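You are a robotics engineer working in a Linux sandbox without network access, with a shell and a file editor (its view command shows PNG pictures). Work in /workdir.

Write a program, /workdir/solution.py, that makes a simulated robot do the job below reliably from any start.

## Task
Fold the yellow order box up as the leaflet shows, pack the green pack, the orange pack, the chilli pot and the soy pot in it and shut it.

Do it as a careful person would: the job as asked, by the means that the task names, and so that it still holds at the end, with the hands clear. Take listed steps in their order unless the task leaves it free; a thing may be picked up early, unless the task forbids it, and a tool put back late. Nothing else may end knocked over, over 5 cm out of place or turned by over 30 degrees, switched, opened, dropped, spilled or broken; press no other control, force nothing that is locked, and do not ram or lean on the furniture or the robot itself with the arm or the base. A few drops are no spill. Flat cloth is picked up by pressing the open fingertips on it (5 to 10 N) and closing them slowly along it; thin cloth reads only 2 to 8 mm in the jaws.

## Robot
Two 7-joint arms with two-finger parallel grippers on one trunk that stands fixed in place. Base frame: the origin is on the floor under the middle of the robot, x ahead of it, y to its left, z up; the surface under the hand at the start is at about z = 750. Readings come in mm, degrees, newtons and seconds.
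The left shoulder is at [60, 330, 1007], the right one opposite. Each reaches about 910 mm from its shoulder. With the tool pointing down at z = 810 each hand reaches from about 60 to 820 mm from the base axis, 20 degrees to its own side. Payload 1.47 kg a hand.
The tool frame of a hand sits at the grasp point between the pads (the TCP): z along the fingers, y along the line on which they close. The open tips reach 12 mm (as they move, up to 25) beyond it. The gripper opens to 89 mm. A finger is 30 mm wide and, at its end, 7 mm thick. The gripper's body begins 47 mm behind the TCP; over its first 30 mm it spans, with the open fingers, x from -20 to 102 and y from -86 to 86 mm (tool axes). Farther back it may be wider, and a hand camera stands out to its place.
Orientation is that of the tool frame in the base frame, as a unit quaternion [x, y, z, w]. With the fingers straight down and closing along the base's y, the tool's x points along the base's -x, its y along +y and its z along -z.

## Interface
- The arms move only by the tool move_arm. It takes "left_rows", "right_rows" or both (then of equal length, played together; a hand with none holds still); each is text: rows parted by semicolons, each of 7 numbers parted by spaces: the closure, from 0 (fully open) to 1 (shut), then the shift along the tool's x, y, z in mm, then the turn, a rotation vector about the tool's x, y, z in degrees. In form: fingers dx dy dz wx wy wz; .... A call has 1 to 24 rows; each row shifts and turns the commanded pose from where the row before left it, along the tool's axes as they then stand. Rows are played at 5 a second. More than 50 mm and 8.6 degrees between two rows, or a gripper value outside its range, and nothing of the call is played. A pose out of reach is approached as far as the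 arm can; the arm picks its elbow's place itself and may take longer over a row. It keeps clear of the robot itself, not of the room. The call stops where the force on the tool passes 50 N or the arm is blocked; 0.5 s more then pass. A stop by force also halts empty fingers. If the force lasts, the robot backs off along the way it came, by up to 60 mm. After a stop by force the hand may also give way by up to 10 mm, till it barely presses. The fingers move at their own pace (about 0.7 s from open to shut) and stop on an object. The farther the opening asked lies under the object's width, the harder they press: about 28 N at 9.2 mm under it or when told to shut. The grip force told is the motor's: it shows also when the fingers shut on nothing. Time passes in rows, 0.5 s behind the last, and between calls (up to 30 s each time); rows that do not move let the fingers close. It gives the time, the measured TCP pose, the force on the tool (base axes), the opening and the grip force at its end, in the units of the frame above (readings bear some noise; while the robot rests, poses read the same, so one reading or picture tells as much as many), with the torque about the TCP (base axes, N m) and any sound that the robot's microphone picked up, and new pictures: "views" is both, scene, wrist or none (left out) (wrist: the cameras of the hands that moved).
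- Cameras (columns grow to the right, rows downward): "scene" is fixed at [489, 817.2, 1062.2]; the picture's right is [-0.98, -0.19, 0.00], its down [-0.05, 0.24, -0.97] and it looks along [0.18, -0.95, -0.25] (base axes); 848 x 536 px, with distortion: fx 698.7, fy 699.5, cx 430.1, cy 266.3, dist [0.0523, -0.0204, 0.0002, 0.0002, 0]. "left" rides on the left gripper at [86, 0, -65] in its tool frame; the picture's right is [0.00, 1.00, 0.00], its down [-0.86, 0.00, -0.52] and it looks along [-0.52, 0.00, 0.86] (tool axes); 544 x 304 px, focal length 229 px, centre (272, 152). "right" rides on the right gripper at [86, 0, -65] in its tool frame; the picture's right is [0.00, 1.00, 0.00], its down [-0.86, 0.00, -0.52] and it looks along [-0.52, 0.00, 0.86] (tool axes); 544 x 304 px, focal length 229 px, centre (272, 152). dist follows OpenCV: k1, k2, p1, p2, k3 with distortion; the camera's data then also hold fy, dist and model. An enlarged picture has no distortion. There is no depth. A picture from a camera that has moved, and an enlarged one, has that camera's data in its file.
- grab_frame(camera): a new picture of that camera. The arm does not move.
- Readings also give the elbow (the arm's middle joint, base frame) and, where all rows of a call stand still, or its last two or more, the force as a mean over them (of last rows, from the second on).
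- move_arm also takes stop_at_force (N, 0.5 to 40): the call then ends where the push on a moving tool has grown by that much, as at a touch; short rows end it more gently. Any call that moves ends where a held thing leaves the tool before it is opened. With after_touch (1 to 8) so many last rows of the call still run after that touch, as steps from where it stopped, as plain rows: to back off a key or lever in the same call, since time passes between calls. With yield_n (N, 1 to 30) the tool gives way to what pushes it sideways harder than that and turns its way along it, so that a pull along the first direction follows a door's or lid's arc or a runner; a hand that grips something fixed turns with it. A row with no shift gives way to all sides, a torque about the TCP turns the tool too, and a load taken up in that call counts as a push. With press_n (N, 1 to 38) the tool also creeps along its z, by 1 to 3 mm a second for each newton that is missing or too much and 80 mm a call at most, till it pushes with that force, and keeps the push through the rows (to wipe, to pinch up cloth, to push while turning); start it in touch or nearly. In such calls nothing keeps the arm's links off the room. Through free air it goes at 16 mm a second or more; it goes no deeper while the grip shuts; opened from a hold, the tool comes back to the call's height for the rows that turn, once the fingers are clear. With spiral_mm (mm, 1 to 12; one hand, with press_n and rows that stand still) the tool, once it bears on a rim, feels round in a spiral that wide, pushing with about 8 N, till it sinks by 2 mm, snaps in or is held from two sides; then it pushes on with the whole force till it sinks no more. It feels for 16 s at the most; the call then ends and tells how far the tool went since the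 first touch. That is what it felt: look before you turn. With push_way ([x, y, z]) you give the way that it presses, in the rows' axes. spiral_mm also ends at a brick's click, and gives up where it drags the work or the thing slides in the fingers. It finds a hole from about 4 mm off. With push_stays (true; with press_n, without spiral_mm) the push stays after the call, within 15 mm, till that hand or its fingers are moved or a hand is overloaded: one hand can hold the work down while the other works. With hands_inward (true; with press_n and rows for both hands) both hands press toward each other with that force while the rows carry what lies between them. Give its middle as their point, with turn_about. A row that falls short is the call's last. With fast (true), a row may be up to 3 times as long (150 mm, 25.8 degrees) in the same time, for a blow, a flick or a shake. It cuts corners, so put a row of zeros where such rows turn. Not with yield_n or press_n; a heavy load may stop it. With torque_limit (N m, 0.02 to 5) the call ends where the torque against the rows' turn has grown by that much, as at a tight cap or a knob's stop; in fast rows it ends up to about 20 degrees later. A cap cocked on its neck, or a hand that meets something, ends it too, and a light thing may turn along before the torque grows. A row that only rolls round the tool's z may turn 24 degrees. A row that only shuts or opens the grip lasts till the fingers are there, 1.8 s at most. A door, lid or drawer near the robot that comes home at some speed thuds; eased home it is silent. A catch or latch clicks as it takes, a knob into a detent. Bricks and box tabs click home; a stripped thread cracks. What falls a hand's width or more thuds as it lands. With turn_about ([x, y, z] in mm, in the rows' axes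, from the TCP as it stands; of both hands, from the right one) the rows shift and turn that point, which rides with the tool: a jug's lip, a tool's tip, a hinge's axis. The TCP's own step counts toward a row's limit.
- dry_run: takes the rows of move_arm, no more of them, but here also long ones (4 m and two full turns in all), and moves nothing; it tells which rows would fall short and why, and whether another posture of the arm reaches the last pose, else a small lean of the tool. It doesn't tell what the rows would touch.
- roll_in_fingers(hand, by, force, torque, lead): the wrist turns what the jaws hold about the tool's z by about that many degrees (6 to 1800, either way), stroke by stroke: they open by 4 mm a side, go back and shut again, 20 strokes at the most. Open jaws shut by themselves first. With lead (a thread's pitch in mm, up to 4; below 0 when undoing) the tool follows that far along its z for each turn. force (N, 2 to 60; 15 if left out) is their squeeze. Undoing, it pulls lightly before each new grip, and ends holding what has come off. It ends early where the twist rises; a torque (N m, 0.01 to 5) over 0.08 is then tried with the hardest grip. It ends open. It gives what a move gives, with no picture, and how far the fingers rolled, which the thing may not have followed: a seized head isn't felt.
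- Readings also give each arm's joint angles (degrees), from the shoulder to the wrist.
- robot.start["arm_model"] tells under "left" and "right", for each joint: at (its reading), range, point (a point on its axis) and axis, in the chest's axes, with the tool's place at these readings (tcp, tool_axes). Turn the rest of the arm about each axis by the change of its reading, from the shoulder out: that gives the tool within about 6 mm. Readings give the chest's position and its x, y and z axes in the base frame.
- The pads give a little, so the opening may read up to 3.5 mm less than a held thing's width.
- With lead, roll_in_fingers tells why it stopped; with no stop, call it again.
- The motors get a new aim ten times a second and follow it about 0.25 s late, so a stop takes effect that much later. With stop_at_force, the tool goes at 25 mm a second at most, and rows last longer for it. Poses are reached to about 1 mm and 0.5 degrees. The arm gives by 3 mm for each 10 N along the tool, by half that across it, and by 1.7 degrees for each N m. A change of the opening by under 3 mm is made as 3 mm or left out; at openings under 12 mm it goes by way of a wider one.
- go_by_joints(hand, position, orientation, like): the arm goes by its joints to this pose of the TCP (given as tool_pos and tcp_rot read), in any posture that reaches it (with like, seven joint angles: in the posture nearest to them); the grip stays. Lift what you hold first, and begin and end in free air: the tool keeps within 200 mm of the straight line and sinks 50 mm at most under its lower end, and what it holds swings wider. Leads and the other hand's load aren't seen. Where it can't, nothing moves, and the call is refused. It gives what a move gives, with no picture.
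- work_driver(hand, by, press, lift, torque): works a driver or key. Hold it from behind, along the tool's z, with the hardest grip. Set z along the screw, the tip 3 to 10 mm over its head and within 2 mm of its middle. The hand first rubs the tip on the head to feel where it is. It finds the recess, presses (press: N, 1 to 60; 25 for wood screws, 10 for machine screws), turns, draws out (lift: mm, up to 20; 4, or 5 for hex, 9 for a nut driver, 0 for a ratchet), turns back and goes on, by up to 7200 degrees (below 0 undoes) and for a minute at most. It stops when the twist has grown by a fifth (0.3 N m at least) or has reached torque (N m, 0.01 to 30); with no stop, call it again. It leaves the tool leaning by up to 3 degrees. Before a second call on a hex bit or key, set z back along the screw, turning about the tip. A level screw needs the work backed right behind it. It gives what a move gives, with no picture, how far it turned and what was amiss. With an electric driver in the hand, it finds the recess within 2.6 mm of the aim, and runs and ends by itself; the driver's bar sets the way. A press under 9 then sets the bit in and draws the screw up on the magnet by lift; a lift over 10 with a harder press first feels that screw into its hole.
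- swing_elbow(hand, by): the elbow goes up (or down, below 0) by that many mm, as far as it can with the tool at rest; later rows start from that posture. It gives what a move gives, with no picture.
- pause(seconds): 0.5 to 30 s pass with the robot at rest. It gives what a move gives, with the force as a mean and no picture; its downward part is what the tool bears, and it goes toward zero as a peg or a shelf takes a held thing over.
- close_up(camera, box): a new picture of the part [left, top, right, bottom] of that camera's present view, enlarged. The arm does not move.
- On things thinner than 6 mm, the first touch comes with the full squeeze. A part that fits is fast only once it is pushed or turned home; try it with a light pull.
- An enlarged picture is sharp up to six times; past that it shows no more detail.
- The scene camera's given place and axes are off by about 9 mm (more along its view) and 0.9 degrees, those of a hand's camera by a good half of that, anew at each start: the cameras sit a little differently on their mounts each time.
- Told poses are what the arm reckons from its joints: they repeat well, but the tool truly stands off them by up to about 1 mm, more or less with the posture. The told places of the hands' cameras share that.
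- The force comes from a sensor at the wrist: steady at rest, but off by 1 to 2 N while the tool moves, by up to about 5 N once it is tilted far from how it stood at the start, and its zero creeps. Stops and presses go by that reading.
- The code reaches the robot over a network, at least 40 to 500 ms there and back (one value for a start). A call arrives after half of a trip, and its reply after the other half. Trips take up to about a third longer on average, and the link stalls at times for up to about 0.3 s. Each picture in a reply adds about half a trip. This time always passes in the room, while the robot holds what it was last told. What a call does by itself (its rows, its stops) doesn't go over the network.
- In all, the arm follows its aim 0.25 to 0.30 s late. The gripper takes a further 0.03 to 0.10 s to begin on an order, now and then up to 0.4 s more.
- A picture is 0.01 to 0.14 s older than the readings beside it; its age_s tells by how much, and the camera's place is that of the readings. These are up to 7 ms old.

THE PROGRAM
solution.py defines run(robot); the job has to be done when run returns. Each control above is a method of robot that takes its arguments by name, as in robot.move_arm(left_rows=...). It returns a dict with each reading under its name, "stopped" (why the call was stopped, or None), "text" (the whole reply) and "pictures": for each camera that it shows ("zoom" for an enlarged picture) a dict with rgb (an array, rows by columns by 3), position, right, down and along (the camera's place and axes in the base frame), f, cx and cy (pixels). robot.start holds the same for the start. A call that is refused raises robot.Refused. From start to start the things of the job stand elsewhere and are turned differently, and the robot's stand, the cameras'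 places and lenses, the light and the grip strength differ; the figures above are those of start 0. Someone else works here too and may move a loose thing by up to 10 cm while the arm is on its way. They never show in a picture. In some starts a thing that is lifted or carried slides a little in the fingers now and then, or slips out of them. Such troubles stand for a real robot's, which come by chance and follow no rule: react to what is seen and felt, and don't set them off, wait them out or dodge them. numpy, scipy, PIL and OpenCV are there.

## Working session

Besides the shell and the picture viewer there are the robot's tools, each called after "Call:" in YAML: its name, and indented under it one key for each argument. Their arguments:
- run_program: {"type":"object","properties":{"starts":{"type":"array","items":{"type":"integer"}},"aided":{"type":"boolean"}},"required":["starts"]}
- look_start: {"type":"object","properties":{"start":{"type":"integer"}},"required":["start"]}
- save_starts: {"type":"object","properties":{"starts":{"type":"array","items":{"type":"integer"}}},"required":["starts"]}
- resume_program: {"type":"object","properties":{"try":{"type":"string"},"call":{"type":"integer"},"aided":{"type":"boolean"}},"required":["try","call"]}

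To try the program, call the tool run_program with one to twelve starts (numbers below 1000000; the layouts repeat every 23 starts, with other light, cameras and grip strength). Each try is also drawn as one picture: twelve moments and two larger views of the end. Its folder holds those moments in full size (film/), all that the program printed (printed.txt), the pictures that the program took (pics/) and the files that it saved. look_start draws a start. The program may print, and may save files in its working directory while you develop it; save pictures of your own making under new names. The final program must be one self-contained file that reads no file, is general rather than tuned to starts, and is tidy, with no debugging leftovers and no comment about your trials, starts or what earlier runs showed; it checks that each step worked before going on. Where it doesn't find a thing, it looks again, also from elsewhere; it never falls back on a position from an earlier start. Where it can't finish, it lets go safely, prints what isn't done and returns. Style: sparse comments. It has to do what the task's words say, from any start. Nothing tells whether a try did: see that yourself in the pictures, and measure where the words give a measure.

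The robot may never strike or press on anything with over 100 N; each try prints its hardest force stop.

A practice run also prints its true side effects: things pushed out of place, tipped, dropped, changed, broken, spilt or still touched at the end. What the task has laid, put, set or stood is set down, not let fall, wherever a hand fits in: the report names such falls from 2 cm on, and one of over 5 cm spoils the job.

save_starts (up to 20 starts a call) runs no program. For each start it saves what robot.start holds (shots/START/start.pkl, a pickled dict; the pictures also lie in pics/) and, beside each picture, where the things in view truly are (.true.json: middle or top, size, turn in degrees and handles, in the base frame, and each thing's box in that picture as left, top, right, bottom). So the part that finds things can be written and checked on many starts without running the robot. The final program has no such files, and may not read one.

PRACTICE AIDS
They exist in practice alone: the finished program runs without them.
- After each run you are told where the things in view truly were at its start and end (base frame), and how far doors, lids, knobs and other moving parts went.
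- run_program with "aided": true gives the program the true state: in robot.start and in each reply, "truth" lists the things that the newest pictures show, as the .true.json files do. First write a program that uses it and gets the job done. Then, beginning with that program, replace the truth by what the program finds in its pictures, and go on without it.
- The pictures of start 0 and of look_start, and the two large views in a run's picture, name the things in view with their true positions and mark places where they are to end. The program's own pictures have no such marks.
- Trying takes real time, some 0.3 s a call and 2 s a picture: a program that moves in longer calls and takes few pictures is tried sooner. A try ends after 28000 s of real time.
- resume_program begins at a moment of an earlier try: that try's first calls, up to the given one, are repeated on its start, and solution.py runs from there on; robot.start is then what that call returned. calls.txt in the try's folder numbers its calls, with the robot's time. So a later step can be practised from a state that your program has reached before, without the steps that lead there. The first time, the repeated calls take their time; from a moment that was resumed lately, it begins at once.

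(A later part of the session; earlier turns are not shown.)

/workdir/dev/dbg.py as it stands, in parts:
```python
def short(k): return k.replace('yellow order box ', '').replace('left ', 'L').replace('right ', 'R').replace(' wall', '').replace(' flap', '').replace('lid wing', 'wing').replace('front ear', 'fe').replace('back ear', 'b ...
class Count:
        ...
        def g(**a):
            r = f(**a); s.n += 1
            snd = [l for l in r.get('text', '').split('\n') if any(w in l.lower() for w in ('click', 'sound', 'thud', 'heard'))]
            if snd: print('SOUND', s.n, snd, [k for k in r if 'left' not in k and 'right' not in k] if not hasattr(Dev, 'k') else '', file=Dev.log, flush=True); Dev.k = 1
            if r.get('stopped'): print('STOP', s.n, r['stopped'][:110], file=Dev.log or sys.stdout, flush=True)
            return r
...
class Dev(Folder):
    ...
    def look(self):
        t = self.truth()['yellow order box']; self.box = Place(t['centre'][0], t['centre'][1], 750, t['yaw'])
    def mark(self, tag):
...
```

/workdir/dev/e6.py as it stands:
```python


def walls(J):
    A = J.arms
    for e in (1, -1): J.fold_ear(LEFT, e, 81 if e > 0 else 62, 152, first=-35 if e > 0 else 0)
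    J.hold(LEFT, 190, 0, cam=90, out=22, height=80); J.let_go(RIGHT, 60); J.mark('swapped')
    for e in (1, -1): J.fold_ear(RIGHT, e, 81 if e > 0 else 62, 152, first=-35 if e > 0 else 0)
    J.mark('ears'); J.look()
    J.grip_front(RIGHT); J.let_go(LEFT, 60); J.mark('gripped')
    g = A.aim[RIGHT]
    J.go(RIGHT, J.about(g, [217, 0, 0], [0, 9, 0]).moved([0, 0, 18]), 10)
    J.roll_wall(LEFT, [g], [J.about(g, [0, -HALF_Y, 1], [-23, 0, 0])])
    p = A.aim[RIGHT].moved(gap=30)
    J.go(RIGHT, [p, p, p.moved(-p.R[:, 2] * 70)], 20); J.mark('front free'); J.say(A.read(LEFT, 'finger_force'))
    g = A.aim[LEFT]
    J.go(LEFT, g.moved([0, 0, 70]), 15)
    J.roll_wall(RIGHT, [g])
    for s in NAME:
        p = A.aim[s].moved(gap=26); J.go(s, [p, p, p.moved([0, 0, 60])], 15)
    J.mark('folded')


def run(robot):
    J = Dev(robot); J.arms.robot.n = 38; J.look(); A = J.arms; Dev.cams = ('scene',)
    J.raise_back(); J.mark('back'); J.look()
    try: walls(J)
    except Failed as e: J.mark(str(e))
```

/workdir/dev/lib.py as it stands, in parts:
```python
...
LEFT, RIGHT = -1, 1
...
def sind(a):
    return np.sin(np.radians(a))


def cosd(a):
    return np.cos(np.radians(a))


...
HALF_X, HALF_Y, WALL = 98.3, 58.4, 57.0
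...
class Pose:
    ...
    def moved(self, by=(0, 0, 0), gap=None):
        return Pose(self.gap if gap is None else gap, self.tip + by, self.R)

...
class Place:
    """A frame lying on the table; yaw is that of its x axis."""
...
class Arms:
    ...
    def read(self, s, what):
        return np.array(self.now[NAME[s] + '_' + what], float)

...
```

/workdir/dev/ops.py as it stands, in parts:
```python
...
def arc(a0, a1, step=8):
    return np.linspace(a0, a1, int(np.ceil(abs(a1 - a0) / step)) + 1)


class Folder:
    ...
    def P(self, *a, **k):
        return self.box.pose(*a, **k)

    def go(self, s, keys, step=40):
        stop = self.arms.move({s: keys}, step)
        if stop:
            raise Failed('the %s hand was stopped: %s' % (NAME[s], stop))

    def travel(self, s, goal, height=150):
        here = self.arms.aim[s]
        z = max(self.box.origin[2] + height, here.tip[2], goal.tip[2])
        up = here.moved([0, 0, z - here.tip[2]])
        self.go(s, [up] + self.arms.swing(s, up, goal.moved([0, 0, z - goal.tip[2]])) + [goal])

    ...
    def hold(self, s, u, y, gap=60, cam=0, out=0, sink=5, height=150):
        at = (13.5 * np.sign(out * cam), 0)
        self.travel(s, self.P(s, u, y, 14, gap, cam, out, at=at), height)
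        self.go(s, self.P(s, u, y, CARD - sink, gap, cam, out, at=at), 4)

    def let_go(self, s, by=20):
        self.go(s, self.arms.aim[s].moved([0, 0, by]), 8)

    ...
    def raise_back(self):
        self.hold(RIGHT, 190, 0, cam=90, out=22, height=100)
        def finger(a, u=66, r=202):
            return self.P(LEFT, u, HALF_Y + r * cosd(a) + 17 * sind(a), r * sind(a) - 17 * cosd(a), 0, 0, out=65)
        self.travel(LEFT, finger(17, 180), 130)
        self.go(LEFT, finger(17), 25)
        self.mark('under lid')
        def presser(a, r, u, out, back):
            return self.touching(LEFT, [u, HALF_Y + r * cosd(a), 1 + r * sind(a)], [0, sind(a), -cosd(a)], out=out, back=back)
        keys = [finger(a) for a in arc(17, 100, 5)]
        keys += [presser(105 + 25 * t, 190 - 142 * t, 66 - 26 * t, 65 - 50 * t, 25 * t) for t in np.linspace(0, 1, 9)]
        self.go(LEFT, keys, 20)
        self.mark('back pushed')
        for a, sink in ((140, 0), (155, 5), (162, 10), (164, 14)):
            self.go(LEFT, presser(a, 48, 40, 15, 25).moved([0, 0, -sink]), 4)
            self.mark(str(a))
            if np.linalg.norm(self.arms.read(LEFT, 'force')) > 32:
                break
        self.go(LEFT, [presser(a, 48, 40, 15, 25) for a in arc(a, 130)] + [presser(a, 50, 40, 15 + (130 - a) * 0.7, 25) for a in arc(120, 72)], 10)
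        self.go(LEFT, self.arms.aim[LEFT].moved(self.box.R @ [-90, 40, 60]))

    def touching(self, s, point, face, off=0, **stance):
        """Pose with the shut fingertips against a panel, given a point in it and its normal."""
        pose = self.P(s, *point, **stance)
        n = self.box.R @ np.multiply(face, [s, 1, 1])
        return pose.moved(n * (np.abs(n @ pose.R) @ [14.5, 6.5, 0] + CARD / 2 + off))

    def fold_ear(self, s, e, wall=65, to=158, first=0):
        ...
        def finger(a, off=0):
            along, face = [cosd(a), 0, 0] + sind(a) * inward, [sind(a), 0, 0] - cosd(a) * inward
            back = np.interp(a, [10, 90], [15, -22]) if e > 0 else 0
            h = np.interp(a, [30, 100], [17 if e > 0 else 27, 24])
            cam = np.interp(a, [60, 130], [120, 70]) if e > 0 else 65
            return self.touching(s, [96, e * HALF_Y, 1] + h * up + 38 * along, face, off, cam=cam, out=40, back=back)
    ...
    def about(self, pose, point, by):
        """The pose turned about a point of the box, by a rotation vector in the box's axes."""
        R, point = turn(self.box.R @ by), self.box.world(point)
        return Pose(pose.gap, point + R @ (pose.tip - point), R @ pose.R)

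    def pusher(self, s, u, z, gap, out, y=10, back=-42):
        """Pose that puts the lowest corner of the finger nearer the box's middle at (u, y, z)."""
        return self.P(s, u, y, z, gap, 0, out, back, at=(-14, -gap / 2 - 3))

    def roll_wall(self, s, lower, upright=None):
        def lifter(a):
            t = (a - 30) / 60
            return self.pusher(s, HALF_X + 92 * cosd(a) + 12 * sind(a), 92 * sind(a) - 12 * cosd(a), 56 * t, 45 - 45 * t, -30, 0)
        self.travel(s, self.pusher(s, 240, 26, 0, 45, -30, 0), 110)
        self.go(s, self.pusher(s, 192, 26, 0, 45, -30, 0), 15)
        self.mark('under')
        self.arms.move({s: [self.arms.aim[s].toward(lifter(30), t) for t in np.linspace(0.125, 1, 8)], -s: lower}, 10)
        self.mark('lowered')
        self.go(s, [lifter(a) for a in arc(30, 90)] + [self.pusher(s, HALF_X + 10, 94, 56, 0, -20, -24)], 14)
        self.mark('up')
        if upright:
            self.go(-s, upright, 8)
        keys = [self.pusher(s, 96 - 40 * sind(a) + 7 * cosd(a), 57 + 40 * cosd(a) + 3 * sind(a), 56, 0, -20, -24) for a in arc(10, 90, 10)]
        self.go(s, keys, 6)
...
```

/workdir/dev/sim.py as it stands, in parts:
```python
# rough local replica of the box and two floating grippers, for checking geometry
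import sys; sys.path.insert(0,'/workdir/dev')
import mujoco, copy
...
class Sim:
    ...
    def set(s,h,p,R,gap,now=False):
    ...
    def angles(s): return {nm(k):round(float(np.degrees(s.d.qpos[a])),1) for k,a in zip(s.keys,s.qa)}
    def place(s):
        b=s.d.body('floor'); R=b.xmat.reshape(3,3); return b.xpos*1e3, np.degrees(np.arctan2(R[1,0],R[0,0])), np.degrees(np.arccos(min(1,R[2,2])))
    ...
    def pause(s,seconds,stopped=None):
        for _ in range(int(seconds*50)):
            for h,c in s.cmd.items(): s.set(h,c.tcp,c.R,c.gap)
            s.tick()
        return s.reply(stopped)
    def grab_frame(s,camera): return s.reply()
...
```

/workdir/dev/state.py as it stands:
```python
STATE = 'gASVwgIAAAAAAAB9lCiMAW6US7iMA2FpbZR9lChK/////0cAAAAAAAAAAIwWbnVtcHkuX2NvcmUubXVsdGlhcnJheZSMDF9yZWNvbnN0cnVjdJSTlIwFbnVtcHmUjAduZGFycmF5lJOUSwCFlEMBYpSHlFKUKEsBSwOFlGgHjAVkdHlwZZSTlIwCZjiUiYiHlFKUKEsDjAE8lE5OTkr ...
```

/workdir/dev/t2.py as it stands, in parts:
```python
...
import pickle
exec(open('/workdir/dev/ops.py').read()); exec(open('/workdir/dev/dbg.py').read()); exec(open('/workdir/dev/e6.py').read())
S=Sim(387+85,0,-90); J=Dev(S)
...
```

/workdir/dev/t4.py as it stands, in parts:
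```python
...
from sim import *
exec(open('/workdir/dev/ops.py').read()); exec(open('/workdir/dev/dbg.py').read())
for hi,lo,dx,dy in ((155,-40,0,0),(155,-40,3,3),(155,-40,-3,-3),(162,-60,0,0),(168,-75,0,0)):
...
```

```bash
cd /workdir && cat > dev/t5.py <<'EOF'
import sys; sys.path.insert(0,'/workdir/dev')
from sim import *
exec(open('/workdir/dev/ops.py').read()); exec(open('/workdir/dev/dbg.py').read())
from multiprocessing import Pool
def trial(p):
    (cam0,cam1,out,b0,b1,h0,d),(dx,dy,hi)=p
    S=Sim(387+85,0,-90); J=Dev(S); J.mark=lambda t:None
    for k,h,l in (('front',hi,0),('back',155,0)):
        i=S.keys.index(k); S.hi[i]=h; S.lo[i]=l; S.d.qpos[S.qa[i]]=np.radians(.55*(h+l)-3*np.sign(h+l))
    S.pause(1); J.look(); B=J.box; J.box=Place(J.box.origin[0]+dx,J.box.origin[1]+dy,750,-90)
    J.hold(RIGHT,190,0,cam=90,out=22); S.touch={}
    s,e,wall=LEFT,-1,62
    up, inward = np.array([0, e * cosd(wall), sind(wall)]), np.array([0, -e * sind(wall), cosd(wall)])
    def finger(a, off=0):
        along, face = [cosd(a), 0, 0] + sind(a) * inward, [sind(a), 0, 0] - cosd(a) * inward
        return J.touching(s, [96, e * HALF_Y, 1] + np.interp(a,[30,100],[h0,24]) * up + d * along, face, off, cam=np.interp(a,[60,130],[cam0,cam1]), out=out, back=np.interp(a,[10,90],[b0,b1]))
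    start=finger(0,14); J.travel(s,start.moved(J.box.R@[s*50,0,45]),75); J.go(s,start,14); F=[]
    for a in arc(0,156,12):
        S.touch={}; J.go(s,finger(a),14); F.append(max([v for k,v in S.touch.items() if k[0][:2]=='L ']+[0]))
    Q=np.array(S.qs[LEFT])
    return f"max {max(F):.0f}@{12*np.argmax(F)} ear {S.angles()['left front ear']:.0f} shift {np.linalg.norm(S.place()[0][:2]-B.origin[:2]):.0f} J7 {Q[:,6].min():.0f}..{Q[:,6].max():.0f}"
V=[(65,65,40,0,0,27,38),(65,65,40,-22,0,24,38),(65,65,40,-15,10,24,38),(90,90,45,-15,10,22,36),(65,65,50,0,0,22,42),(30,65,40,-20,0,24,38)]
E=[(0,0,124),(3,3,124),(-3,-3,132),(3,-3,116)]
with Pool(6) as P: R=P.map(trial,[(v,e) for v in V for e in E])
for i,v in enumerate(V): print(v,' | '.join(R[i*4:i*4+4]))
EOF
nproc; time python3 dev/t5.py
```

```text
2
(65, 65, 40, 0, 0, 27, 38) max 2@120 ear 152 shift 1 J7 10..86 | max 2@120 ear 148 shift 1 J7 10..85 | max 4@108 ear 156 shift 4 J7 10..86 | max 19@0 ear 156 shift 14 J7 10..86
(65, 65, 40, -22, 0, 24, 38) max 3@120 ear 152 shift 1 J7 30..88 | max 2@120 ear 147 shift 2 J7 30..88 | max 3@108 ear 156 shift 4 J7 30..89 | max 2@108 ear 151 shift 3 J7 30..88
(65, 65, 40, -15, 10, 24, 38) max 2@108 ear 152 shift 1 J7 30..87 | max 2@108 ear 148 shift 2 J7 30..87 | max 3@108 ear 156 shift 3 J7 30..88 | max 2@96 ear 152 shift 4 J7 30..87
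(90, 90, 45, -15, 10, 22, 36) max 2@120 ear 152 shift 2 J7 30..109 | max 2@120 ear 148 shift 3 J7 30..109 | max 3@108 ear 157 shift 3 J7 30..110 | max 2@96 ear 157 shift 5 J7 30..109
(65, 65, 50, 0, 0, 22, 42) max 18@0 ear 151 shift 1 J7 13..83 | max 18@0 ear 147 shift 1 J7 13..82 | max 19@0 ear 156 shift 3 J7 13..83 | max 21@0 ear 151 shift 3 J7 13..83
(30, 65, 40, -20, 0, 24, 38) max 3@120 ear 152 shift 1 J7 10..57 | max 2@120 ear 148 shift 1 J7 9..56 | max 4@108 ear 155 shift 3 J7 10..57 | max 2@108 ear 151 shift 3 J7 10..57
real	1m5.484s
user	2m8.538s
sys	0m0.255s
```

```bash
cd /workdir && python3 - <<'EOF'
import re
s=open('dev/ops.py').read()
s=s.replace("""            back = np.interp(a, [10, 90], [15, -22]) if e > 0 else 0
            h = np.interp(a, [30, 100], [17 if e > 0 else 27, 24])""","""            back = np.interp(a, [10, 90], [15, -22] if e > 0 else [-22, 0])
            h = np.interp(a, [30, 100], [17 if e > 0 else 24, 24])""")
s=s.replace("def roll_wall(self, s, lower, upright=None):","def roll_wall(self, s, lifted, upright=None):")
s=s.replace("""        self.go(s, self.pusher(s, 192, 26, 0, 45, -30, 0), 15)
""","""        lower = [self.arms.aim[-s]]
        self.go(-s, lifted, 12)
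        self.go(s, self.pusher(s, 192, 26, 0, 45, -30, 0), 15)
""")
open('dev/ops.py','w').write(s)
s=open('dev/e6.py').read()
s=s.replace("""    J.go(RIGHT, J.about(g, [217, 0, 0], [0, 9, 0]).moved([0, 0, 18]), 10)
    J.roll_wall(LEFT, [g], ""","""    J.roll_wall(LEFT, J.about(g, [217, 0, 0], [0, 9, 0]).moved([0, 0, 18]), """)
s=s.replace("""    J.go(LEFT, g.moved([0, 0, 70]), 15)
    J.roll_wall(RIGHT, [g])""","""    J.roll_wall(RIGHT, g.moved([0, 0, 62]))""").replace("152, first","156, first")
open('dev/e6.py','w').write(s)
EOF
./mk dev/lib.py dev/ops.py dev/dbg.py dev/e6.py
```

```text
(no output)
```

Call:
resume_program:
  try: "010_start36"
  call: 38
  aided: true

```text
start 36: the program ran to its end; ended at 257 s after 116 calls; force stops 0; side effects: none; picture: runs/020_start36/film.png
truly, at the start (base frame, mm): yellow order box middle [567.0, 32.0, 751.0], turned -98.0 degrees; green pack middle [517.0, 317.0, 764.0], turned -77.0 degrees; yellow order box inside top [571.0, 32.0, 752.0], turned -98.0 degrees; orange pack middle [537.0, -335.0, 764.0], turned -116.0 degrees; chilli pot middle [674.0, 298.0, 764.0], turned -80.0 degrees; soy pot middle [646.0, -359.0, 764.0], turned -61.0 degrees; yellow order box left front ear middle [501.0, 165.0, 751.0], turned to -0.0 degrees (shut 90.0, open 0.0); yellow order box front wall middle [481.0, 45.0, 751.0], turned to 0.0 degrees (shut 90.0, open 0.0); yellow order box left outer wall middle [586.0, 158.0, 751.0], turned to -0.0 degrees (shut 90.0, open 0.0); yellow order box left wall top middle [590.0, 189.0, 751.0], turned to 0.0 degrees (shut 90.0, open 0.0); yellow order box left inner wall middle [595.0, 219.0, 751.0], turned to 0.0 degrees (shut 90.0, open 0.0); yellow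 order box right inner wall middle [539.0, -154.0, 751.0], turned to 0.0 degrees (shut 90.0, open 0.0); yellow order box right front ear middle [465.0, -75.0, 751.0], turned to -0.0 degrees (shut 90.0, open 0.0); yellow order box right wall top middle [544.0, -124.0, 751.0], turned to 0.0 degrees (shut 90.0, open 0.0); yellow order box right outer wall middle [548.0, -93.0, 751.0], turned to -0.0 degrees (shut 90.0, open 0.0); yellow order box left back ear middle [670.0, 140.0, 751.0], turned to 0.0 degrees (shut 90.0, open 0.0)
truly, at the end (base frame, mm): yellow order box middle [478.0, -13.0, 771.0], turned -92.0 degrees; green pack middle [517.0, 317.0, 764.0], turned -77.0 degrees; yellow order box inside top [482.0, -13.0, 771.0], turned -92.0 degrees; orange pack middle [537.0, -335.0, 764.0], turned -116.0 degrees; chilli pot middle [674.0, 298.0, 764.0], turned -80.0 degrees; soy pot middle [646.0, -359.0, 764.0], turned -61.0 degrees; yellow order box right wall top middle [480.0, -104.0, 843.0], turned to 38.2 degrees (shut 90.0, open 0.0); yellow order box right inner wall middle [480.0, -80.0, 829.0], turned to 83.2 degrees (shut 90.0, open 0.0); yellow order box right front ear middle [441.0, -102.0, 818.0], turned to 88.6 degrees (shut 90.0, open 0.0); yellow order box left inner wall middle [488.0, 104.0, 814.0], turned to 74.3 degrees (shut 90.0, open 0.0); yellow order box right outer wall middle [477.0, -108.0, 813.0], turned to 85.7 degrees (shut 90.0, open 0.0); yellow order box left wall top middle [488.0, 127.0, 797.0], turned to 32.0 degrees (shut 90.0, open 0.0); yellow order box left front ear middle [447.0, 93.0, 790.0], turned to 79.8 degrees (shut 90.0, open 0.0); yellow order box right back ear middle [514.0, -106.0, 811.0], turned to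 88.7 degrees (shut 90.0, open 0.0); yellow order box left outer wall middle [485.0, 106.0, 775.0], turned to 50.3 degrees (shut 90.0, open 0.0); yellow order box left back ear middle [521.0, 89.0, 782.0], turned to 81.1 degrees (shut 90.0, open 0.0)
truly, parts that move: yellow order box left front ear turns from 90 (shut) to 0 (open) degrees: -0 at the start, -0 to 150.8 on the way, 79.8 at the end; yellow order box front wall turns from 90 (shut) to 0 (open) degrees: 0 at the start, 0 to 87.8 on the way, 86.5 at the end; yellow order box left outer wall turns from 90 (shut) to 0 (open) degrees: -0 at the start, -0 to 90.5 on the way, 50.3 at the end; yellow order box left wall top turns from 90 (shut) to 0 (open) degrees: 0 at the start, -0.2 to 59.3 on the way, 32 at the end; yellow order box left inner wall turns from 90 (shut) to 0 (open) degrees: 0 at the start, 0 to 111 on the way, 74.3 at the end; yellow order box right inner wall turns from 90 (shut) to 0 (open) degrees: 0 at the start, -0.3 to 123.5 on the way, 83.2 at the end; yellow order box right front ear turns from 90 (shut) to 0 (open) degrees: -0 at the start, -0 to 151.8 on the way, 88.6 at the end; yellow order box right wall top turns from 90 (shut) to 0 (open) degrees: 0 at the start, -0.3 to 64.8 on the way, 38.2 at the end
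```

```bash
cd /workdir && ./lg | tail -n +9
```

```text
62 back: Rbe=-17 Lbe=-17 | box [-1 -5  0] 1 tilt 0 rF[ 1 -3 13] | err [1 5] J -11,85,13 75,56,50 t 108
68 ear pushed: Lbe=154 back=76 | box [ 0 -2  0] 0 tilt 0 rF[ 1 -3 13] | err [0 5] J -14,-12,80 75,56,50 t 122
72 ear pushed: Lfe=151 front=59 Lbe=78 | box [ 0 -1  0] 0 tilt 0 rF[ 1 -2 13] | err [1 5] J -57,28,112 75,55,50 t 132
STOP 76 stopped in row 4 (right hand): the held thing left the tool; the commanded pose is now the measured one
78 swapped: Lfe=77 | box [ 0 -1  0] 0 tilt 0 lF[-2 -2 14] | err [5 1] J -50,38,129 66,57,58 t 142
82 ear pushed: Rbe=150 | box [ 0 -1  0] 0 tilt 0 lF[-2 -2 14] | err [5 1] J -50,38,129 118,50,5 t 151
86 ear pushed: Rfe=152 Rbe=76 | box [ 0 -1  0] 0 tilt 0 lF[-2 -1 14] | err [5 1] J -50,38,129 90,57,20 t 160
88 ears: Rfe=78 | box [ 0 -1  0] 0 tilt 0 lF[-2 -2 14] | err [5 2] J -50,38,129 73,59,22 t 161
STOP 92 stopped in row 4 (left hand): the held thing left the tool; the commanded pose is now the measured one
94 gripped: front=65 | box [0 2 0] 0 tilt 0 rF[ 1 -2  6] | err [1 2] J -42,45,126 130,54,24 t 171
99 under: front=50 Router=4 Rtop=2 back=73 | box [ 1 -1 34] 0 tilt 17 | err [0 1] J -59,53,29 128,60,22 t 180
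101 lowered: Linner=8 front=65 Louter=24 Router=1 | box [1 2 0] 0 tilt 0 rF[ 1 -2  5] | err [1 2] J -59,53,31 130,54,24 t 182
103 up: Linner=5 Ltop=6 Lfe=88 Louter=87 Lbe=88 | box [1 2 0] 0 tilt 0 rF[1 0 5] | err [1 2] J -83,57,81 130,54,24 t 185
106 90: Ltop=38 Linner=55 Lfe=90 Louter=90 front=88 Lbe=95 | box [0 2 0] 0 tilt 0 lF[0 0 2] rF[0 0 6] | err [1 2] J -87,56,90 100,64,47 t 191
108 150: Ltop=20 Lfe=92 Lbe=90 | box [0 2 0] 0 tilt 0 lF[-5 -8 37] rF[0 1 5] | err [18  2] J -92,53,92 100,64,47 t 194
110 pinched: Ltop=26 Lfe=90 | box [0 2 0] 0 tilt 0 lF[ 7 -3 23] rF[0 1 5] | err [17  2] J -93,53,93 100,64,47 t 196
113 z: Ltop=52 front=84 | box [ 6 14  0] -5 tilt 0 lF[ -3 -10  22] rF[-2 12 -1] | err [12  7] J -122,55,114 102,63,47 t 201
115 z: Ltop=54 | box [ 6 14  0] -5 tilt 0 lF[-1 -9 22] rF[-2 12 -1] | err [12  7] J -122,55,114 102,63,47 t 202
117 z: Ltop=56 | box [ 6 14  0] -5 tilt 0 lF[-1 -7 22] rF[-2 12 -1] | err [12  8] J -123,55,114 102,63,47 t 203
119 z: Ltop=58 | box [ 6 14  0] -5 tilt 0 lF[-1 -6 22] rF[-1 12 -1] | err [12  8] J -124,55,115 102,63,47 t 204
121 z: back=81 | box [ 6 14  0] -5 tilt 0 lF[-1 -7 26] rF[-1 11 -1] | err [14  7] J -124,55,115 102,63,47 t 205
123 z:  | box [ 6 14  0] -5 tilt 0 lF[-4 -7 32] rF[-1 11 -1] | err [16  7] J -123,56,115 102,63,47 t 206
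126 latched: Ltop=54 front=88 | box [0 2 0] 0 tilt 0 lF[-2  1  0] rF[1 0 6] | err [1 2] J -93,52,93 100,65,47 t 212
128 front free:  | box [1 1 1] 0 tilt 0 | err [1 1] J -93,52,93 88,67,50 t 215
24.3
133 under: Rinner=2 back=83 | box [-2  2 61] 0 tilt 1 lF[-3 -1  0] rF[4 0 0] | err [2 2] J -81,55,86 48,34,-42 t 225
135 lowered: Rinner=10 Rtop=11 Router=20 | box [1 2 1] 0 tilt 1 | err [1 1] J -93,51,93 49,35,-41 t 228
137 up: Rinner=6 Rtop=19 Router=81 Rfe=88 | box [1 2 0] 0 tilt 0 | err [1 1] J -92,51,93 2,15,33 t 231
139 90: Rtop=65 Rinner=26 Rfe=90 Router=90 Rbe=90 | box [1 2 0] 0 tilt 0 | err [1 1] J -92,51,93 -1,12,44 t 235
141 150: Rinner=95 | box [1 2 0] 0 tilt 0 | err [1 0] J -92,51,93 3,6,42 t 238
143 pinched: Rinner=116 | box [0 2 0] 0 tilt 0 lF[-2  0  0] rF[3 0 0] | err [1 1] J -92,51,93 2,5,41 t 241
146 z: Rtop=59 Rinner=121 | box [0 3 0] 0 tilt 0 lF[-2  2  0] rF[  8 -10  30] | err [ 1 13] J -92,51,93 8,-16,50 t 246
148 z:  | box [0 3 0] 0 tilt 0 lF[-2  1  0] rF[ 7 -8 32] | err [ 1 14] J -92,51,93 8,-17,50 t 247
151 latched: Rtop=56 Rinner=124 front=86 | box [1 2 1] 0 tilt 0 lF[-2  0  1] rF[3 0 0] | err [1 1] J -93,51,93 2,6,41 t 252
154 folded: Rtop=39 Rinner=85 Linner=74 Router=86 Ltop=32 Lfe=80 Louter=50 Lbe=81 | box [14 -2 21] 1 tilt 10 | err [1 1] J -82,54,86 -7,16,46 t 257
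```

```bash
cd /workdir && cat > dev/t5.py <<'EOF'
import sys; sys.path.insert(0,'/workdir/dev')
from sim import *
exec(open('/workdir/dev/ops.py').read()); exec(open('/workdir/dev/dbg.py').read())
from multiprocessing import Pool
def trial(p):
    (cam0,cam1,o0,o1,b0,b1,h0,h1,d,w0,w1),(dx,dy,hi,lo)=p
    S=Sim(387+85,0,-90); J=Dev(S); J.mark=lambda t:None
    for k,h,l in (('front',124,0),('back',hi,0),(('back ear',-1),0,lo)):
        i=S.keys.index(k); S.hi[i]=h; S.lo[i]=l; S.d.qpos[S.qa[i]]=np.radians(.55*(h+l)-3*np.sign(h+l))
    S.pause(1); J.look(); B=J.box; J.box=Place(J.box.origin[0]+dx,J.box.origin[1]+dy,750,-90)
    J.hold(RIGHT,190,0,cam=90,out=22); S.touch={}
    s,e=LEFT,1
    def finger(a, off=0):
        wall=np.interp(a,[0,90],[w0,w1])
        up, inward = np.array([0, e * cosd(wall), sind(wall)]), np.array([0, -e * sind(wall), cosd(wall)])
        along, face = [cosd(a), 0, 0] + sind(a) * inward, [sind(a), 0, 0] - cosd(a) * inward
        return J.touching(s, [96, e * HALF_Y, 1] + np.interp(a,[30,100],[h0,h1]) * up + d * along, face, off, cam=np.interp(a,[60,130],[cam0,cam1]), out=np.interp(a,[30,100],[o0,o1]), back=np.interp(a,[10,90],[b0,b1]))
    start=finger(-48,14); J.travel(s,start.moved(J.box.R@[s*50,0,45]),75); J.go(s,start,14); F=[]; W=[]; K=set()
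    for a in arc(-48,156,12):
        J.go(s,finger(a),14); F.append(max([v for k,v in S.touch.items() if k[0][:2]=='L ']+[0])); W.append(S.angles()['back'])
        K|={k[0][2:6]+'/'+short(k[1]) for k in S.touch if k[0][:2]=='L ' and 'back ear' not in k[1]}; S.touch={}
    Q=np.array(S.qs[LEFT])
    return f"F{max(F):.0f}@{12*np.argmax(F)-48} ear {S.angles()['left back ear']:.0f} wall {min(W):.0f}..{max(W):.0f} shift {np.linalg.norm(S.place()[0][:2]-B.origin[:2]):.0f} {','.join(K)}"
V=[(120,70,40,40,15,-22,17,24,38,87,87),(120,70,50,45,10,-22,17,20,38,87,87),(100,70,50,45,10,-15,15,18,40,87,87),(140,90,52,45,10,-15,15,18,40,87,87)]
E=[(0,0,167,-76),(3,3,167,-76),(-3,-3,167,-76),(3,-3,167,-76)]
with Pool(2) as P: R=P.map(trial,[(v,e) for v in V for e in E])
for i,v in enumerate(V): print(v,*R[i*4:i*4+4],sep='\n   ')
EOF
time python3 dev/t5.py
```

```text
multiprocessing.pool.RemoteTraceback: 
"""
Traceback (most recent call last):
  File "/workdir/dev/t5.py", line 18, in trial
    start=finger(-48,14); J.travel(s,start.moved(J.box.R@[s*50,0,45]),75); J.go(s,start,14); F=[]; W=[]; K=set()
                                                                           ~~~~^^^^^^^^^^^^
  File "<string>", line 20, in go
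lib.Failed: the left hand was stopped: force
"""

The above exception was the direct cause of the following exception:

Traceback (most recent call last):
  File "/workdir/dev/t5.py", line 26, in <module>
    with Pool(2) as P: R=P.map(trial,[(v,e) for v in V for e in E])
                         ~~~~~^^^^^^^^^^^^^^^^^^^^^^^^^^^^^^^^^^^^^
lib.Failed: the left hand was stopped: force

real	0m53.349s
user	1m43.175s
sys	0m0.237s
```

```bash
cd /workdir && python3 - <<'EOF'
s=open('dev/t5.py').read()
s=s.replace("V=[(120,70,40,40,15,-22,17,24,38,87,87),(120,70,50,45,10,-22,17,20,38,87,87),(100,70,50,45,10,-15,15,18,40,87,87),(140,90,52,45,10,-15,15,18,40,87,87)]","V=[(120,70,40,40,15,-22,19,24,38,87,87),(120,70,48,45,10,-15,21,21,38,87,87),(140,90,50,45,10,-15,20,22,38,87,87)]\ndef safe(p):\n    try: return trial(p)\n    except Failed as e: return str(e)").replace("P.map(trial","P.map(safe")
open('dev/t5.py','w').write(s)
EOF
time python3 dev/t5.py
```

```text
(120, 70, 40, 40, 15, -22, 19, 24, 38, 87, 87)
   F10@108 ear 153 wall 64..99 shift 9 body/Lwing
   F8@108 ear 154 wall 65..98 shift 7 body/Lwing
   F11@108 ear 151 wall 69..100 shift 11 tipa/Louter,body/Lwing
   F10@108 ear 154 wall 65..99 shift 7 body/Lwing
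(120, 70, 48, 45, 10, -15, 21, 21, 38, 87, 87)
   F16@156 ear 131 wall 78..99 shift 13 tipa/Louter,tipa/floor,cam/Linner,body/Lwing
   F10@132 ear 149 wall 76..98 shift 3 tipa/Louter,body/Lwing
   F20@156 ear 134 wall 80..100 shift 14 tipa/Louter,tipa/floor,cam/Linner,body/Lwing
   F16@144 ear 134 wall 80..100 shift 13 tipa/Louter,tipa/floor,cam/Linner,body/Lwing
(140, 90, 50, 45, 10, -15, 20, 22, 38, 87, 87)
   F20@156 ear 125 wall 78..102 shift 19 tipa/floor,cam/Linner,body/Lwing
   F23@156 ear 123 wall 77..101 shift 17 tipa/floor,cam/Linner,body/Lwing
   F14@156 ear 134 wall 84..104 shift 23 tipa/floor,cam/Linner,body/Lwing
   F13@144 ear 144 wall 79..102 shift 9 tipa/floor,cam/Linner,body/Lwing
real	0m47.069s
user	1m32.562s
sys	0m0.145s
```

```bash
cd /workdir && python3 - <<'EOF'
s=open('dev/ops.py').read()
s=s.replace("for a, sink in ((140, 0), (155, 5), (162, 10), (164, 14)):","for a, sink in ((140, 0), (160, 9), (164, 16), (165, 18), (166, 20), (167, 22), (167, 24)):").replace("'force')) > 32:","'force')) > 35:").replace("[17 if e > 0 else 24, 24]","[19 if e > 0 else 24, 24]")
open('dev/ops.py','w').write(s)
s=open('dev/e6.py').read()
s=s.replace("81 if e > 0","87 if e > 0").replace("first=-35","first=-48").replace("Dev.cams = ('scene',)","Dev.cams = ('scene', 'left', 'right')")
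open('dev/e6.py','w').write(s)
EOF
./mk dev/lib.py dev/ops.py dev/dbg.py dev/e6.py
```

```text
(no output)
```

Call:
resume_program:
  try: "010_start36"
  call: 38
  aided: true

```text
start 36: the program ran to its end; ended at 277 s after 227 calls; force stops 0; side effects: none; picture: runs/021_start36/film.png
truly, at the start (base frame, mm): yellow order box middle [567.0, 32.0, 751.0], turned -98.0 degrees; green pack middle [517.0, 317.0, 764.0], turned -77.0 degrees; yellow order box inside top [571.0, 32.0, 752.0], turned -98.0 degrees; orange pack middle [537.0, -335.0, 764.0], turned -116.0 degrees; chilli pot middle [674.0, 298.0, 764.0], turned -80.0 degrees; soy pot middle [646.0, -359.0, 764.0], turned -61.0 degrees; yellow order box left front ear middle [501.0, 165.0, 751.0], turned to -0.0 degrees (shut 90.0, open 0.0); yellow order box front wall middle [481.0, 45.0, 751.0], turned to 0.0 degrees (shut 90.0, open 0.0); yellow order box left outer wall middle [586.0, 158.0, 751.0], turned to -0.0 degrees (shut 90.0, open 0.0); yellow order box left wall top middle [590.0, 189.0, 751.0], turned to 0.0 degrees (shut 90.0, open 0.0); yellow order box left inner wall middle [595.0, 219.0, 751.0], turned to 0.0 degrees (shut 90.0, open 0.0); yellow order box right inner wall middle [539.0, -154.0, 751.0], turned to 0.0 degrees (shut 90.0, open 0.0); yellow order box right front ear middle [465.0, -75.0, 751.0], turned to -0.0 degrees (shut 90.0, open 0.0); yellow order box right wall top middle [544.0, -124.0, 751.0], turned to 0.0 degrees (shut 90.0, open 0.0); yellow order box right outer wall middle [548.0, -93.0, 751.0], turned to -0.0 degrees (shut 90.0, open 0.0); yellow order box left back ear middle [670.0, 140.0, 751.0], turned to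 0.0 degrees (shut 90.0, open 0.0)
truly, at the end (base frame, mm): yellow order box middle [464.0, 29.0, 751.0], turned -92.0 degrees; green pack middle [517.0, 317.0, 764.0], turned -77.0 degrees; yellow order box inside top [468.0, 29.0, 752.0], turned -92.0 degrees; orange pack middle [537.0, -335.0, 764.0], turned -116.0 degrees; chilli pot middle [674.0, 298.0, 764.0], turned -80.0 degrees; soy pot middle [646.0, -359.0, 764.0], turned -61.0 degrees; yellow order box left lid wing middle [528.0, 139.0, 868.0], turned to 1.0 degrees (shut 90.0, open 0.0); yellow order box right lid wing middle [522.0, -84.0, 867.0], turned to 1.4 degrees (shut 90.0, open 0.0); yellow order box left front ear middle [401.0, 152.0, 777.0], turned to 7.2 degrees (shut 90.0, open 0.0); yellow order box right front ear middle [391.0, -91.0, 776.0], turned to 0.3 degrees (shut 90.0, open 0.0); yellow order box left outer wall middle [468.0, 156.0, 751.0], turned to -0.5 degrees (shut 90.0, open 0.0); yellow order box right outer wall middle [461.0, -98.0, 751.0], turned to 0.1 degrees (shut 90.0, open 0.0); yellow order box left back ear middle [526.0, 149.0, 778.0], turned to 1.0 degrees (shut 90.0, open 0.0); yellow order box right back ear middle [519.0, -94.0, 778.0], turned to 3.3 degrees (shut 90.0, open 0.0); yellow order box lid middle [525.0, 27.0, 866.0], turned to 0.7 degrees (shut 90.0, open 0.0); yellow order box left wall top middle [469.0, 186.0, 752.0], turned to 31.9 degrees (shut 90.0, open 0.0)
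truly, parts that move: yellow order box left front ear turns from 90 (shut) to 0 (open) degrees: -0 at the start, -0 to 7.2 on the way, 7.2 at the end; yellow order box front wall turns from 90 (shut) to 0 (open) degrees: 0 at the start, 0 to 87.7 on the way, 65.6 at the end; yellow order box left outer wall turns from 90 (shut) to 0 (open) degrees: -0 at the start, -12.8 to 2.9 on the way, -0.5 at the end; yellow order box left wall top turns from 90 (shut) to 0 (open) degrees: 0 at the start, 0 to 42.9 on the way, 31.9 at the end; yellow order box left inner wall turns from 90 (shut) to 0 (open) degrees: 0 at the start, 0 to 13.6 on the way, 1.7 at the end; yellow order box right inner wall turns from 90 (shut) to 0 (open) degrees: 0 at the start, -0.4 to 3.9 on the way, 1.2 at the end; yellow order box right front ear turns from 90 (shut) to 0 (open) degrees: -0 at the start, -0 to 0.4 on the way, 0.3 at the end; yellow order box right wall top turns from 90 (shut) to 0 (open) degrees: 0 at the start, -0.3 to 8 on the way, 1.2 at the end
```

```bash
cd /workdir && ./lg | tail -n +5
```

```text
59 140: back=137 | box [ 0 -3  0] 0 tilt 0 lF[0 1 1] rF[ 0 -4 14] | err [1 5] J -26,75,39 75,56,50 t 97
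63 160: back=152 Rbe=-19 Lbe=-19 | box [ 0 -3  0] 0 tilt 0 lF[-4  3 22] rF[ 0 -4 14] | err [12  5] J -26,72,39 75,56,50 t 99
67 164: back=157 Lbe=-35 Rbe=-35 | box [ 0 -3  0] 0 tilt 0 lF[-5 -1 27] rF[ 0 -3 13] | err [16  5] J -27,71,39 75,56,50 t 101
71 165: back=160 Lbe=-49 Rbe=-49 | box [ 0 -3  0] 0 tilt 0 lF[-4 -1 29] rF[ 0 -3 13] | err [18  5] J -27,70,39 75,56,50 t 102
75 166: back=166 Lbe=-71 Rbe=-71 lid=-4 | box [ 0 -3  0] 0 tilt 0 lF[-4 -3 29] rF[ 0 -3 13] | err [17  5] J -28,71,39 75,56,50 t 103
79 167: back=164 Lbe=-78 Rbe=-79 lid=-1 | box [ 0 -3  0] 0 tilt 0 lF[-6 -4 35] rF[ 0 -3 13] | err [20  5] J -28,70,39 75,56,50 t 104
84 back: Rbe=-39 Lbe=-38 | box [-1 -5  0] 1 tilt 0 rF[ 0 -3 14] | err [1 5] J -12,85,14 75,56,50 t 110
94 ear pushed: Lbe=12 Router=3 Louter=-8 Lwing=-6 back=129 | box [ 14 -15   5] 5 tilt 3 lF[-10  -2   2] rF[ 6  0 10] | err [7 7] J -15,-12,79 76,55,50 t 126
100 ear pushed: Router=0 Lfe=7 Louter=0 Lbe=5 Lwing=1 | box [ 14 -15   0] 5 tilt 0 rF[ 3  0 10] | err [1 6] J -56,28,112 76,55,50 t 136
STOP 104 stopped in row 3 (right hand): the held thing left the tool; the commanded pose is now the measured one
108 swapped:  | box [ 14 -15   0] 5 tilt 0 lF[-2 -3 12] | err [5 1] J -49,39,128 65,57,58 t 146
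114 ear pushed: Rbe=26 Lbe=-4 Louter=3 Router=-13 Rwing=4 Rtop=8 back=119 Rinner=2 | box [-17 -30   5] 1 tilt 3 lF[-2  0  8] rF[ 5 -1  5] | err [4 3] J -50,37,128 118,51,5 t 156
120 ear pushed: Lbe=0 Louter=-1 Router=0 Rtop=1 Rbe=3 Rwing=2 | box [-26 -27   0] 0 tilt 0 lF[-1  1  8] | err [4 1] J -50,37,128 90,57,20 t 165
124 ears:  | box [-26 -27   0] 0 tilt 0 lF[-1  1  7] | err [4 0] J -50,37,128 74,59,22 t 167
133 gripped: front=65 | box [0 0 0] 0 tilt 0 | err [0 1] J -43,44,127 134,53,32 t 176
140 under: front=52 Router=2 | box [ 1 -2 39] 0 tilt 15 rF[ 1 -1 -1] | err [1 1] J -60,57,27 134,60,29 t 186
144 lowered: Linner=14 front=70 Ltop=43 Louter=2 | box [0 1 5] 0 tilt 5 lF[-1  0 -2] rF[1 0 2] | err [1 1] J -59,57,29 134,52,31 t 188
148 up: front=65 Linner=2 Ltop=32 Louter=0 | box [0 0 0] 0 tilt 0 | err [1 1] J -85,59,80 134,52,32 t 192
153 90: front=88 lid=1 | box [0 0 0] 0 tilt 0 | err [1 1] J -89,56,90 104,64,50 t 198
157 150: back=89 | box [0 0 0] 0 tilt 0 | err [1 1] J -96,54,95 104,64,50 t 201
161 pinched:  | box [0 0 0] 0 tilt 0 | err [1 1] J -97,54,94 104,64,50 t 204
166 z:  | box [0 0 0] 0 tilt 0 | err [1 1] J -124,58,116 104,64,50 t 209
170 z:  | box [0 0 0] 0 tilt 0 | err [1 1] J -125,58,116 104,64,50 t 210
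174 z:  | box [0 0 0] 0 tilt 0 lF[ 0 -1  3] | err [1 1] J -125,58,116 104,64,50 t 212
178 z:  | box [0 0 0] 0 tilt 0 lF[-2 -3 10] | err [4 1] J -126,58,116 104,64,50 t 213
182 z:  | box [0 0 0] 0 tilt 0 lF[-3 -4 16] | err [7 1] J -126,58,117 104,64,50 t 214
186 z:  | box [0 0 0] 0 tilt 0 lF[-6 -6 24] rF[ 1  1 -2] | err [10  1] J -126,58,117 104,64,50 t 216
190 z:  | box [0 0 0] 0 tilt 0 lF[-8 -8 31] rF[ 1  1 -2] | err [12  1] J -126,59,117 104,64,50 t 217
195 latched: Router=0 | box [0 0 0] 0 tilt 0 | err [1 1] J -95,52,94 104,64,50 t 223
199 front free: front=66 | box [-1  8  0] 1 tilt 0 | err [1 0] J -95,52,94 92,68,53 t 226
22.6
206 under:  | box [-1  8  0] 1 tilt 0 | err [1 0] J -83,57,86 61,36,-48 t 236
210 lowered:  | box [-1  8  0] 1 tilt 0 | err [1 1] J -95,52,94 62,37,-47 t 238
214 up:  | box [-1  8  0] 1 tilt 0 | err [1 1] J -95,52,94 18,18,27 t 242
218 90:  | box [-1  8  0] 1 tilt 0 | err [1 1] J -95,52,94 18,15,35 t 247
222 150:  | box [-1  8  0] 1 tilt 0 | err [1 1] J -95,52,94 21,9,33 t 249
226 pinched:  | box [-1  8  0] 1 tilt 0 | err [1 1] J -95,52,94 21,8,33 t 252
231 z:  | box [-1  8  0] 1 tilt 0 | err [1 1] J -95,52,94 25,-13,41 t 258
235 z:  | box [-1  8  0] 1 tilt 0 | err [1 1] J -95,52,94 25,-13,42 t 259
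239 z:  | box [-1  8  0] 1 tilt 0 | err [1 1] J -95,52,94 25,-14,42 t 260
243 z:  | box [-1  8  0] 1 tilt 0 rF[ 1 -2  7] | err [1 3] J -95,52,94 25,-14,42 t 262
247 z:  | box [-1  8  0] 1 tilt 0 rF[ 2 -4 12] | err [1 6] J -95,52,94 25,-14,42 t 263
251 z:  | box [-1  8  0] 1 tilt 0 rF[ 3 -6 19] | err [1 9] J -95,52,94 25,-14,42 t 264
255 z:  | box [-1  9  0] 1 tilt 0 rF[ 4 -8 27] | err [ 1 12] J -95,52,94 25,-15,42 t 266
260 latched:  | box [-1  8  0] 1 tilt 0 | err [1 1] J -95,52,94 21,8,33 t 272
265 folded:  | box [-1  8  0] 1 tilt 0 | err [1 1] J -83,56,86 17,19,33 t 277
```

```bash
cd /workdir && ./from 021 84 && cat > dev/e7.py <<'EOF'


def run(robot):
    J = Dev(robot); A = J.arms; Dev.cams = ('scene',); J.look()
    J.let_go(RIGHT, 60)
    J.travel(RIGHT, J.P(RIGHT, 45, -22, 70, 60, 90, 15), 90)
    for y in (-22, -14, -10, -6, -2):
        J.go(RIGHT, J.P(RIGHT, 45, y, 8, 60, 90, 15, at=(13.5, 0)), 15); Dev.ang = {}; J.mark(f'y {y}')
    J.go(RIGHT, J.P(RIGHT, 45, -14, 8, 60, 90, 15, at=(13.5, 0)), 15)
    r = A.robot.close_up(camera='scene', box=[330, 60, 750, 440])
    cv2.imwrite('z.png', r['pictures']['zoom']['rgb'][..., ::-1])
EOF
./mk dev/lib.py dev/ops.py dev/dbg.py dev/state.py dev/e7.py
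```

```text
runs/021_start36 855
```

Call:
resume_program:
  try: "021_start36"
  call: 84
  aided: true

```text
start 36: the program ran to its end; ended at 123 s after 16 calls; force stops 0; side effects: none; picture: runs/022_start36/film.png
truly, at the start (base frame, mm): yellow order box middle [567.0, 32.0, 751.0], turned -98.0 degrees; green pack middle [517.0, 317.0, 764.0], turned -77.0 degrees; yellow order box inside top [571.0, 32.0, 752.0], turned -98.0 degrees; orange pack middle [537.0, -335.0, 764.0], turned -116.0 degrees; chilli pot middle [674.0, 298.0, 764.0], turned -80.0 degrees; soy pot middle [646.0, -359.0, 764.0], turned -61.0 degrees; yellow order box left front ear middle [501.0, 165.0, 751.0], turned to -0.0 degrees (shut 90.0, open 0.0); yellow order box front wall middle [481.0, 45.0, 751.0], turned to 0.0 degrees (shut 90.0, open 0.0); yellow order box left outer wall middle [586.0, 158.0, 751.0], turned to -0.0 degrees (shut 90.0, open 0.0); yellow order box left wall top middle [590.0, 189.0, 751.0], turned to 0.0 degrees (shut 90.0, open 0.0); yellow order box left inner wall middle [595.0, 219.0, 751.0], turned to 0.0 degrees (shut 90.0, open 0.0); yellow order box right inner wall middle [539.0, -154.0, 751.0], turned to 0.0 degrees (shut 90.0, open 0.0); yellow order box right front ear middle [465.0, -75.0, 751.0], turned to -0.0 degrees (shut 90.0, open 0.0); yellow order box right wall top middle [544.0, -124.0, 751.0], turned to 0.0 degrees (shut 90.0, open 0.0); yellow order box right outer wall middle [548.0, -93.0, 751.0], turned to -0.0 degrees (shut 90.0, open 0.0); yellow order box left back ear middle [670.0, 140.0, 751.0], turned to 0.0 degrees (shut 90.0, open 0.0)
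truly, at the end (base frame, mm): yellow order box middle [470.0, 92.0, 751.0], turned -90.0 degrees; green pack middle [517.0, 334.0, 764.0], turned -92.0 degrees; yellow order box inside top [474.0, 92.0, 752.0], turned -90.0 degrees; orange pack middle [537.0, -335.0, 764.0], turned -116.0 degrees; chilli pot middle [674.0, 298.0, 764.0], turned -80.0 degrees; yellow order box right outer wall middle [471.0, -35.0, 751.0], turned to 0.0 degrees (shut 90.0, open 0.0); yellow order box right wall top middle [471.0, -66.0, 751.0], turned to -0.1 degrees (shut 90.0, open 0.0); yellow order box right inner wall middle [471.0, -96.0, 751.0], turned to 0.1 degrees (shut 90.0, open 0.0); yellow order box right front ear middle [395.0, -30.0, 772.0], turned to 0.0 degrees (shut 90.0, open 0.0); yellow order box right back ear middle [545.0, -24.0, 778.0], turned to -38.8 degrees (shut 90.0, open 0.0); yellow order box right lid wing middle [528.0, -19.0, 867.0], turned to 0.1 degrees (shut 90.0, open 0.0); yellow order box lid middle [528.0, 92.0, 865.0], turned to 0.1 degrees (shut 90.0, open 0.0); yellow order box left lid wing middle [527.0, 204.0, 867.0], turned to 0.0 degrees (shut 90.0, open 0.0); yellow order box back wall middle [528.0, 92.0, 780.0], turned to 90.2 degrees (shut 90.0, open 0.0); yellow order box tuck flap middle [527.0, 92.0, 948.0], turned to 0.7 degrees (shut 90.0, open 0.0); yellow order box left back ear middle [544.0, 208.0, 778.0], turned to -38.5 degrees (shut 90.0, open 0.0)
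truly, parts that move: yellow order box left front ear turns from 90 (shut) to 0 (open) degrees: -0 at the start, -0 to -0 on the way, 0 at the end; yellow order box front wall turns from 90 (shut) to 0 (open) degrees: 0 at the start, 0 to 65.5 on the way, 50.4 at the end; yellow order box left outer wall turns from 90 (shut) to 0 (open) degrees: -0 at the start, -0 to 1.2 on the way, 0.5 at the end; yellow order box left wall top turns from 90 (shut) to 0 (open) degrees: 0 at the start, 0 to 0 on the way, 0 at the end; yellow order box left inner wall turns from 90 (shut) to 0 (open) degrees: 0 at the start, 0 to 0 on the way, -0 at the end; yellow order box right inner wall turns from 90 (shut) to 0 (open) degrees: 0 at the start, -0.4 to 0.2 on the way, 0.1 at the end; yellow order box right front ear turns from 90 (shut) to 0 (open) degrees: -0 at the start, -0 to -0 on the way, 0 at the end; yellow order box right wall top turns from 90 (shut) to 0 (open) degrees: 0 at the start, -0.3 to 0 on the way, -0.1 at the end
```

```bash
cd /workdir && ./lg
```

```text
== runs/022_start36 calls 100
from 84
STOP 86 stopped in row 4 (right hand): the held thing left the tool; the commanded pose is now the measured one
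90 y -22: Rbe=-39 front=50 back=98 Lbe=-38 | box [-90 -17   0] 3 tilt 0 | err [2 1] J -11,85,13 74,53,75 t 119
92 y -14: Rbe=-39 back=97 Lbe=-38 front=50 | box [-90 -17   0] 3 tilt 0 | err [2 0] J -11,85,13 74,53,75 t 120
94 y -10: Rbe=-39 back=94 Lbe=-38 front=50 | box [-90 -17   0] 3 tilt 0 | err [2 1] J -11,85,13 74,55,75 t 120
96 y -6: Rbe=-39 back=93 Lbe=-38 | box [-90 -17   0] 3 tilt 0 | err [2 0] J -11,85,13 74,55,75 t 121
98 y -2: Rbe=-39 back=90 Lbe=-38 | box [-90 -17   0] 3 tilt 0 | err [2 1] J -11,85,13 74,55,75 t 122
```

View /workdir/runs/022_start36/z.png

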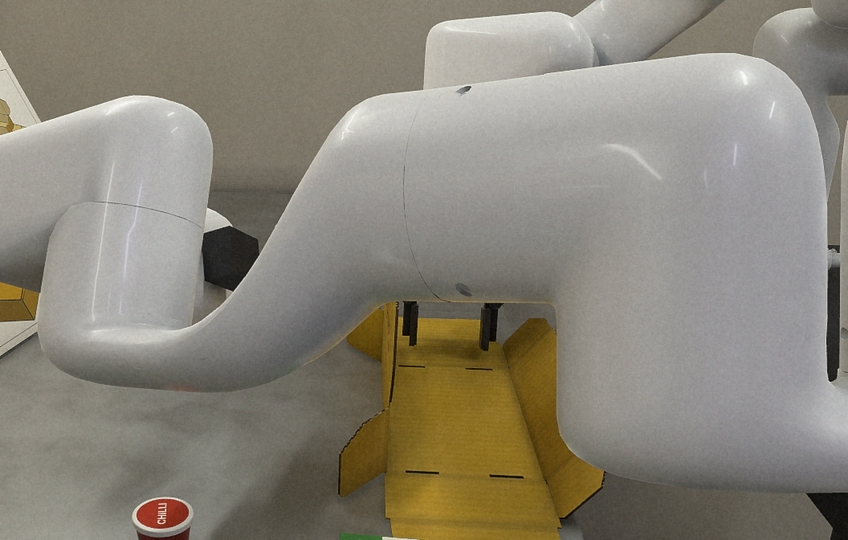

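```bash
cd /workdir && cat > dev/e7.py <<'EOF'


def run(robot):
    J = Dev(robot); A = J.arms; Dev.cams = ('scene', 'left'); J.look()
    J.travel(LEFT, J.P(LEFT, 200, -150, 200, 0, 30, 20, -20)); Dev.ang = {}; J.mark('free')
    A.robot.pause(seconds=10); J.mark('10 s')
    J.let_go(RIGHT, 60)
    J.go(RIGHT, J.P(RIGHT, 190, -35, 90, 60, 90, 15))
    J.go(RIGHT, J.P(RIGHT, 45, -35, 90, 60, 90, 15)); J.mark('in')
    J.go(RIGHT, J.P(RIGHT, 45, -22, 50, 60, 90, 15))
    for y in (-22, -14, -10, -6, -2, -14):
        J.go(RIGHT, J.P(RIGHT, 45, y, 8, 60, 90, 15, at=(13.5, 0)), 15); J.mark(f'y {y}')
    r = A.robot.grab_frame(camera='left')
    cv2.imwrite('z.png', r['pictures']['left']['rgb'][..., ::-1])
EOF
./mk dev/lib.py dev/ops.py dev/dbg.py dev/state.py dev/e7.py
```

```text
(no output)
```

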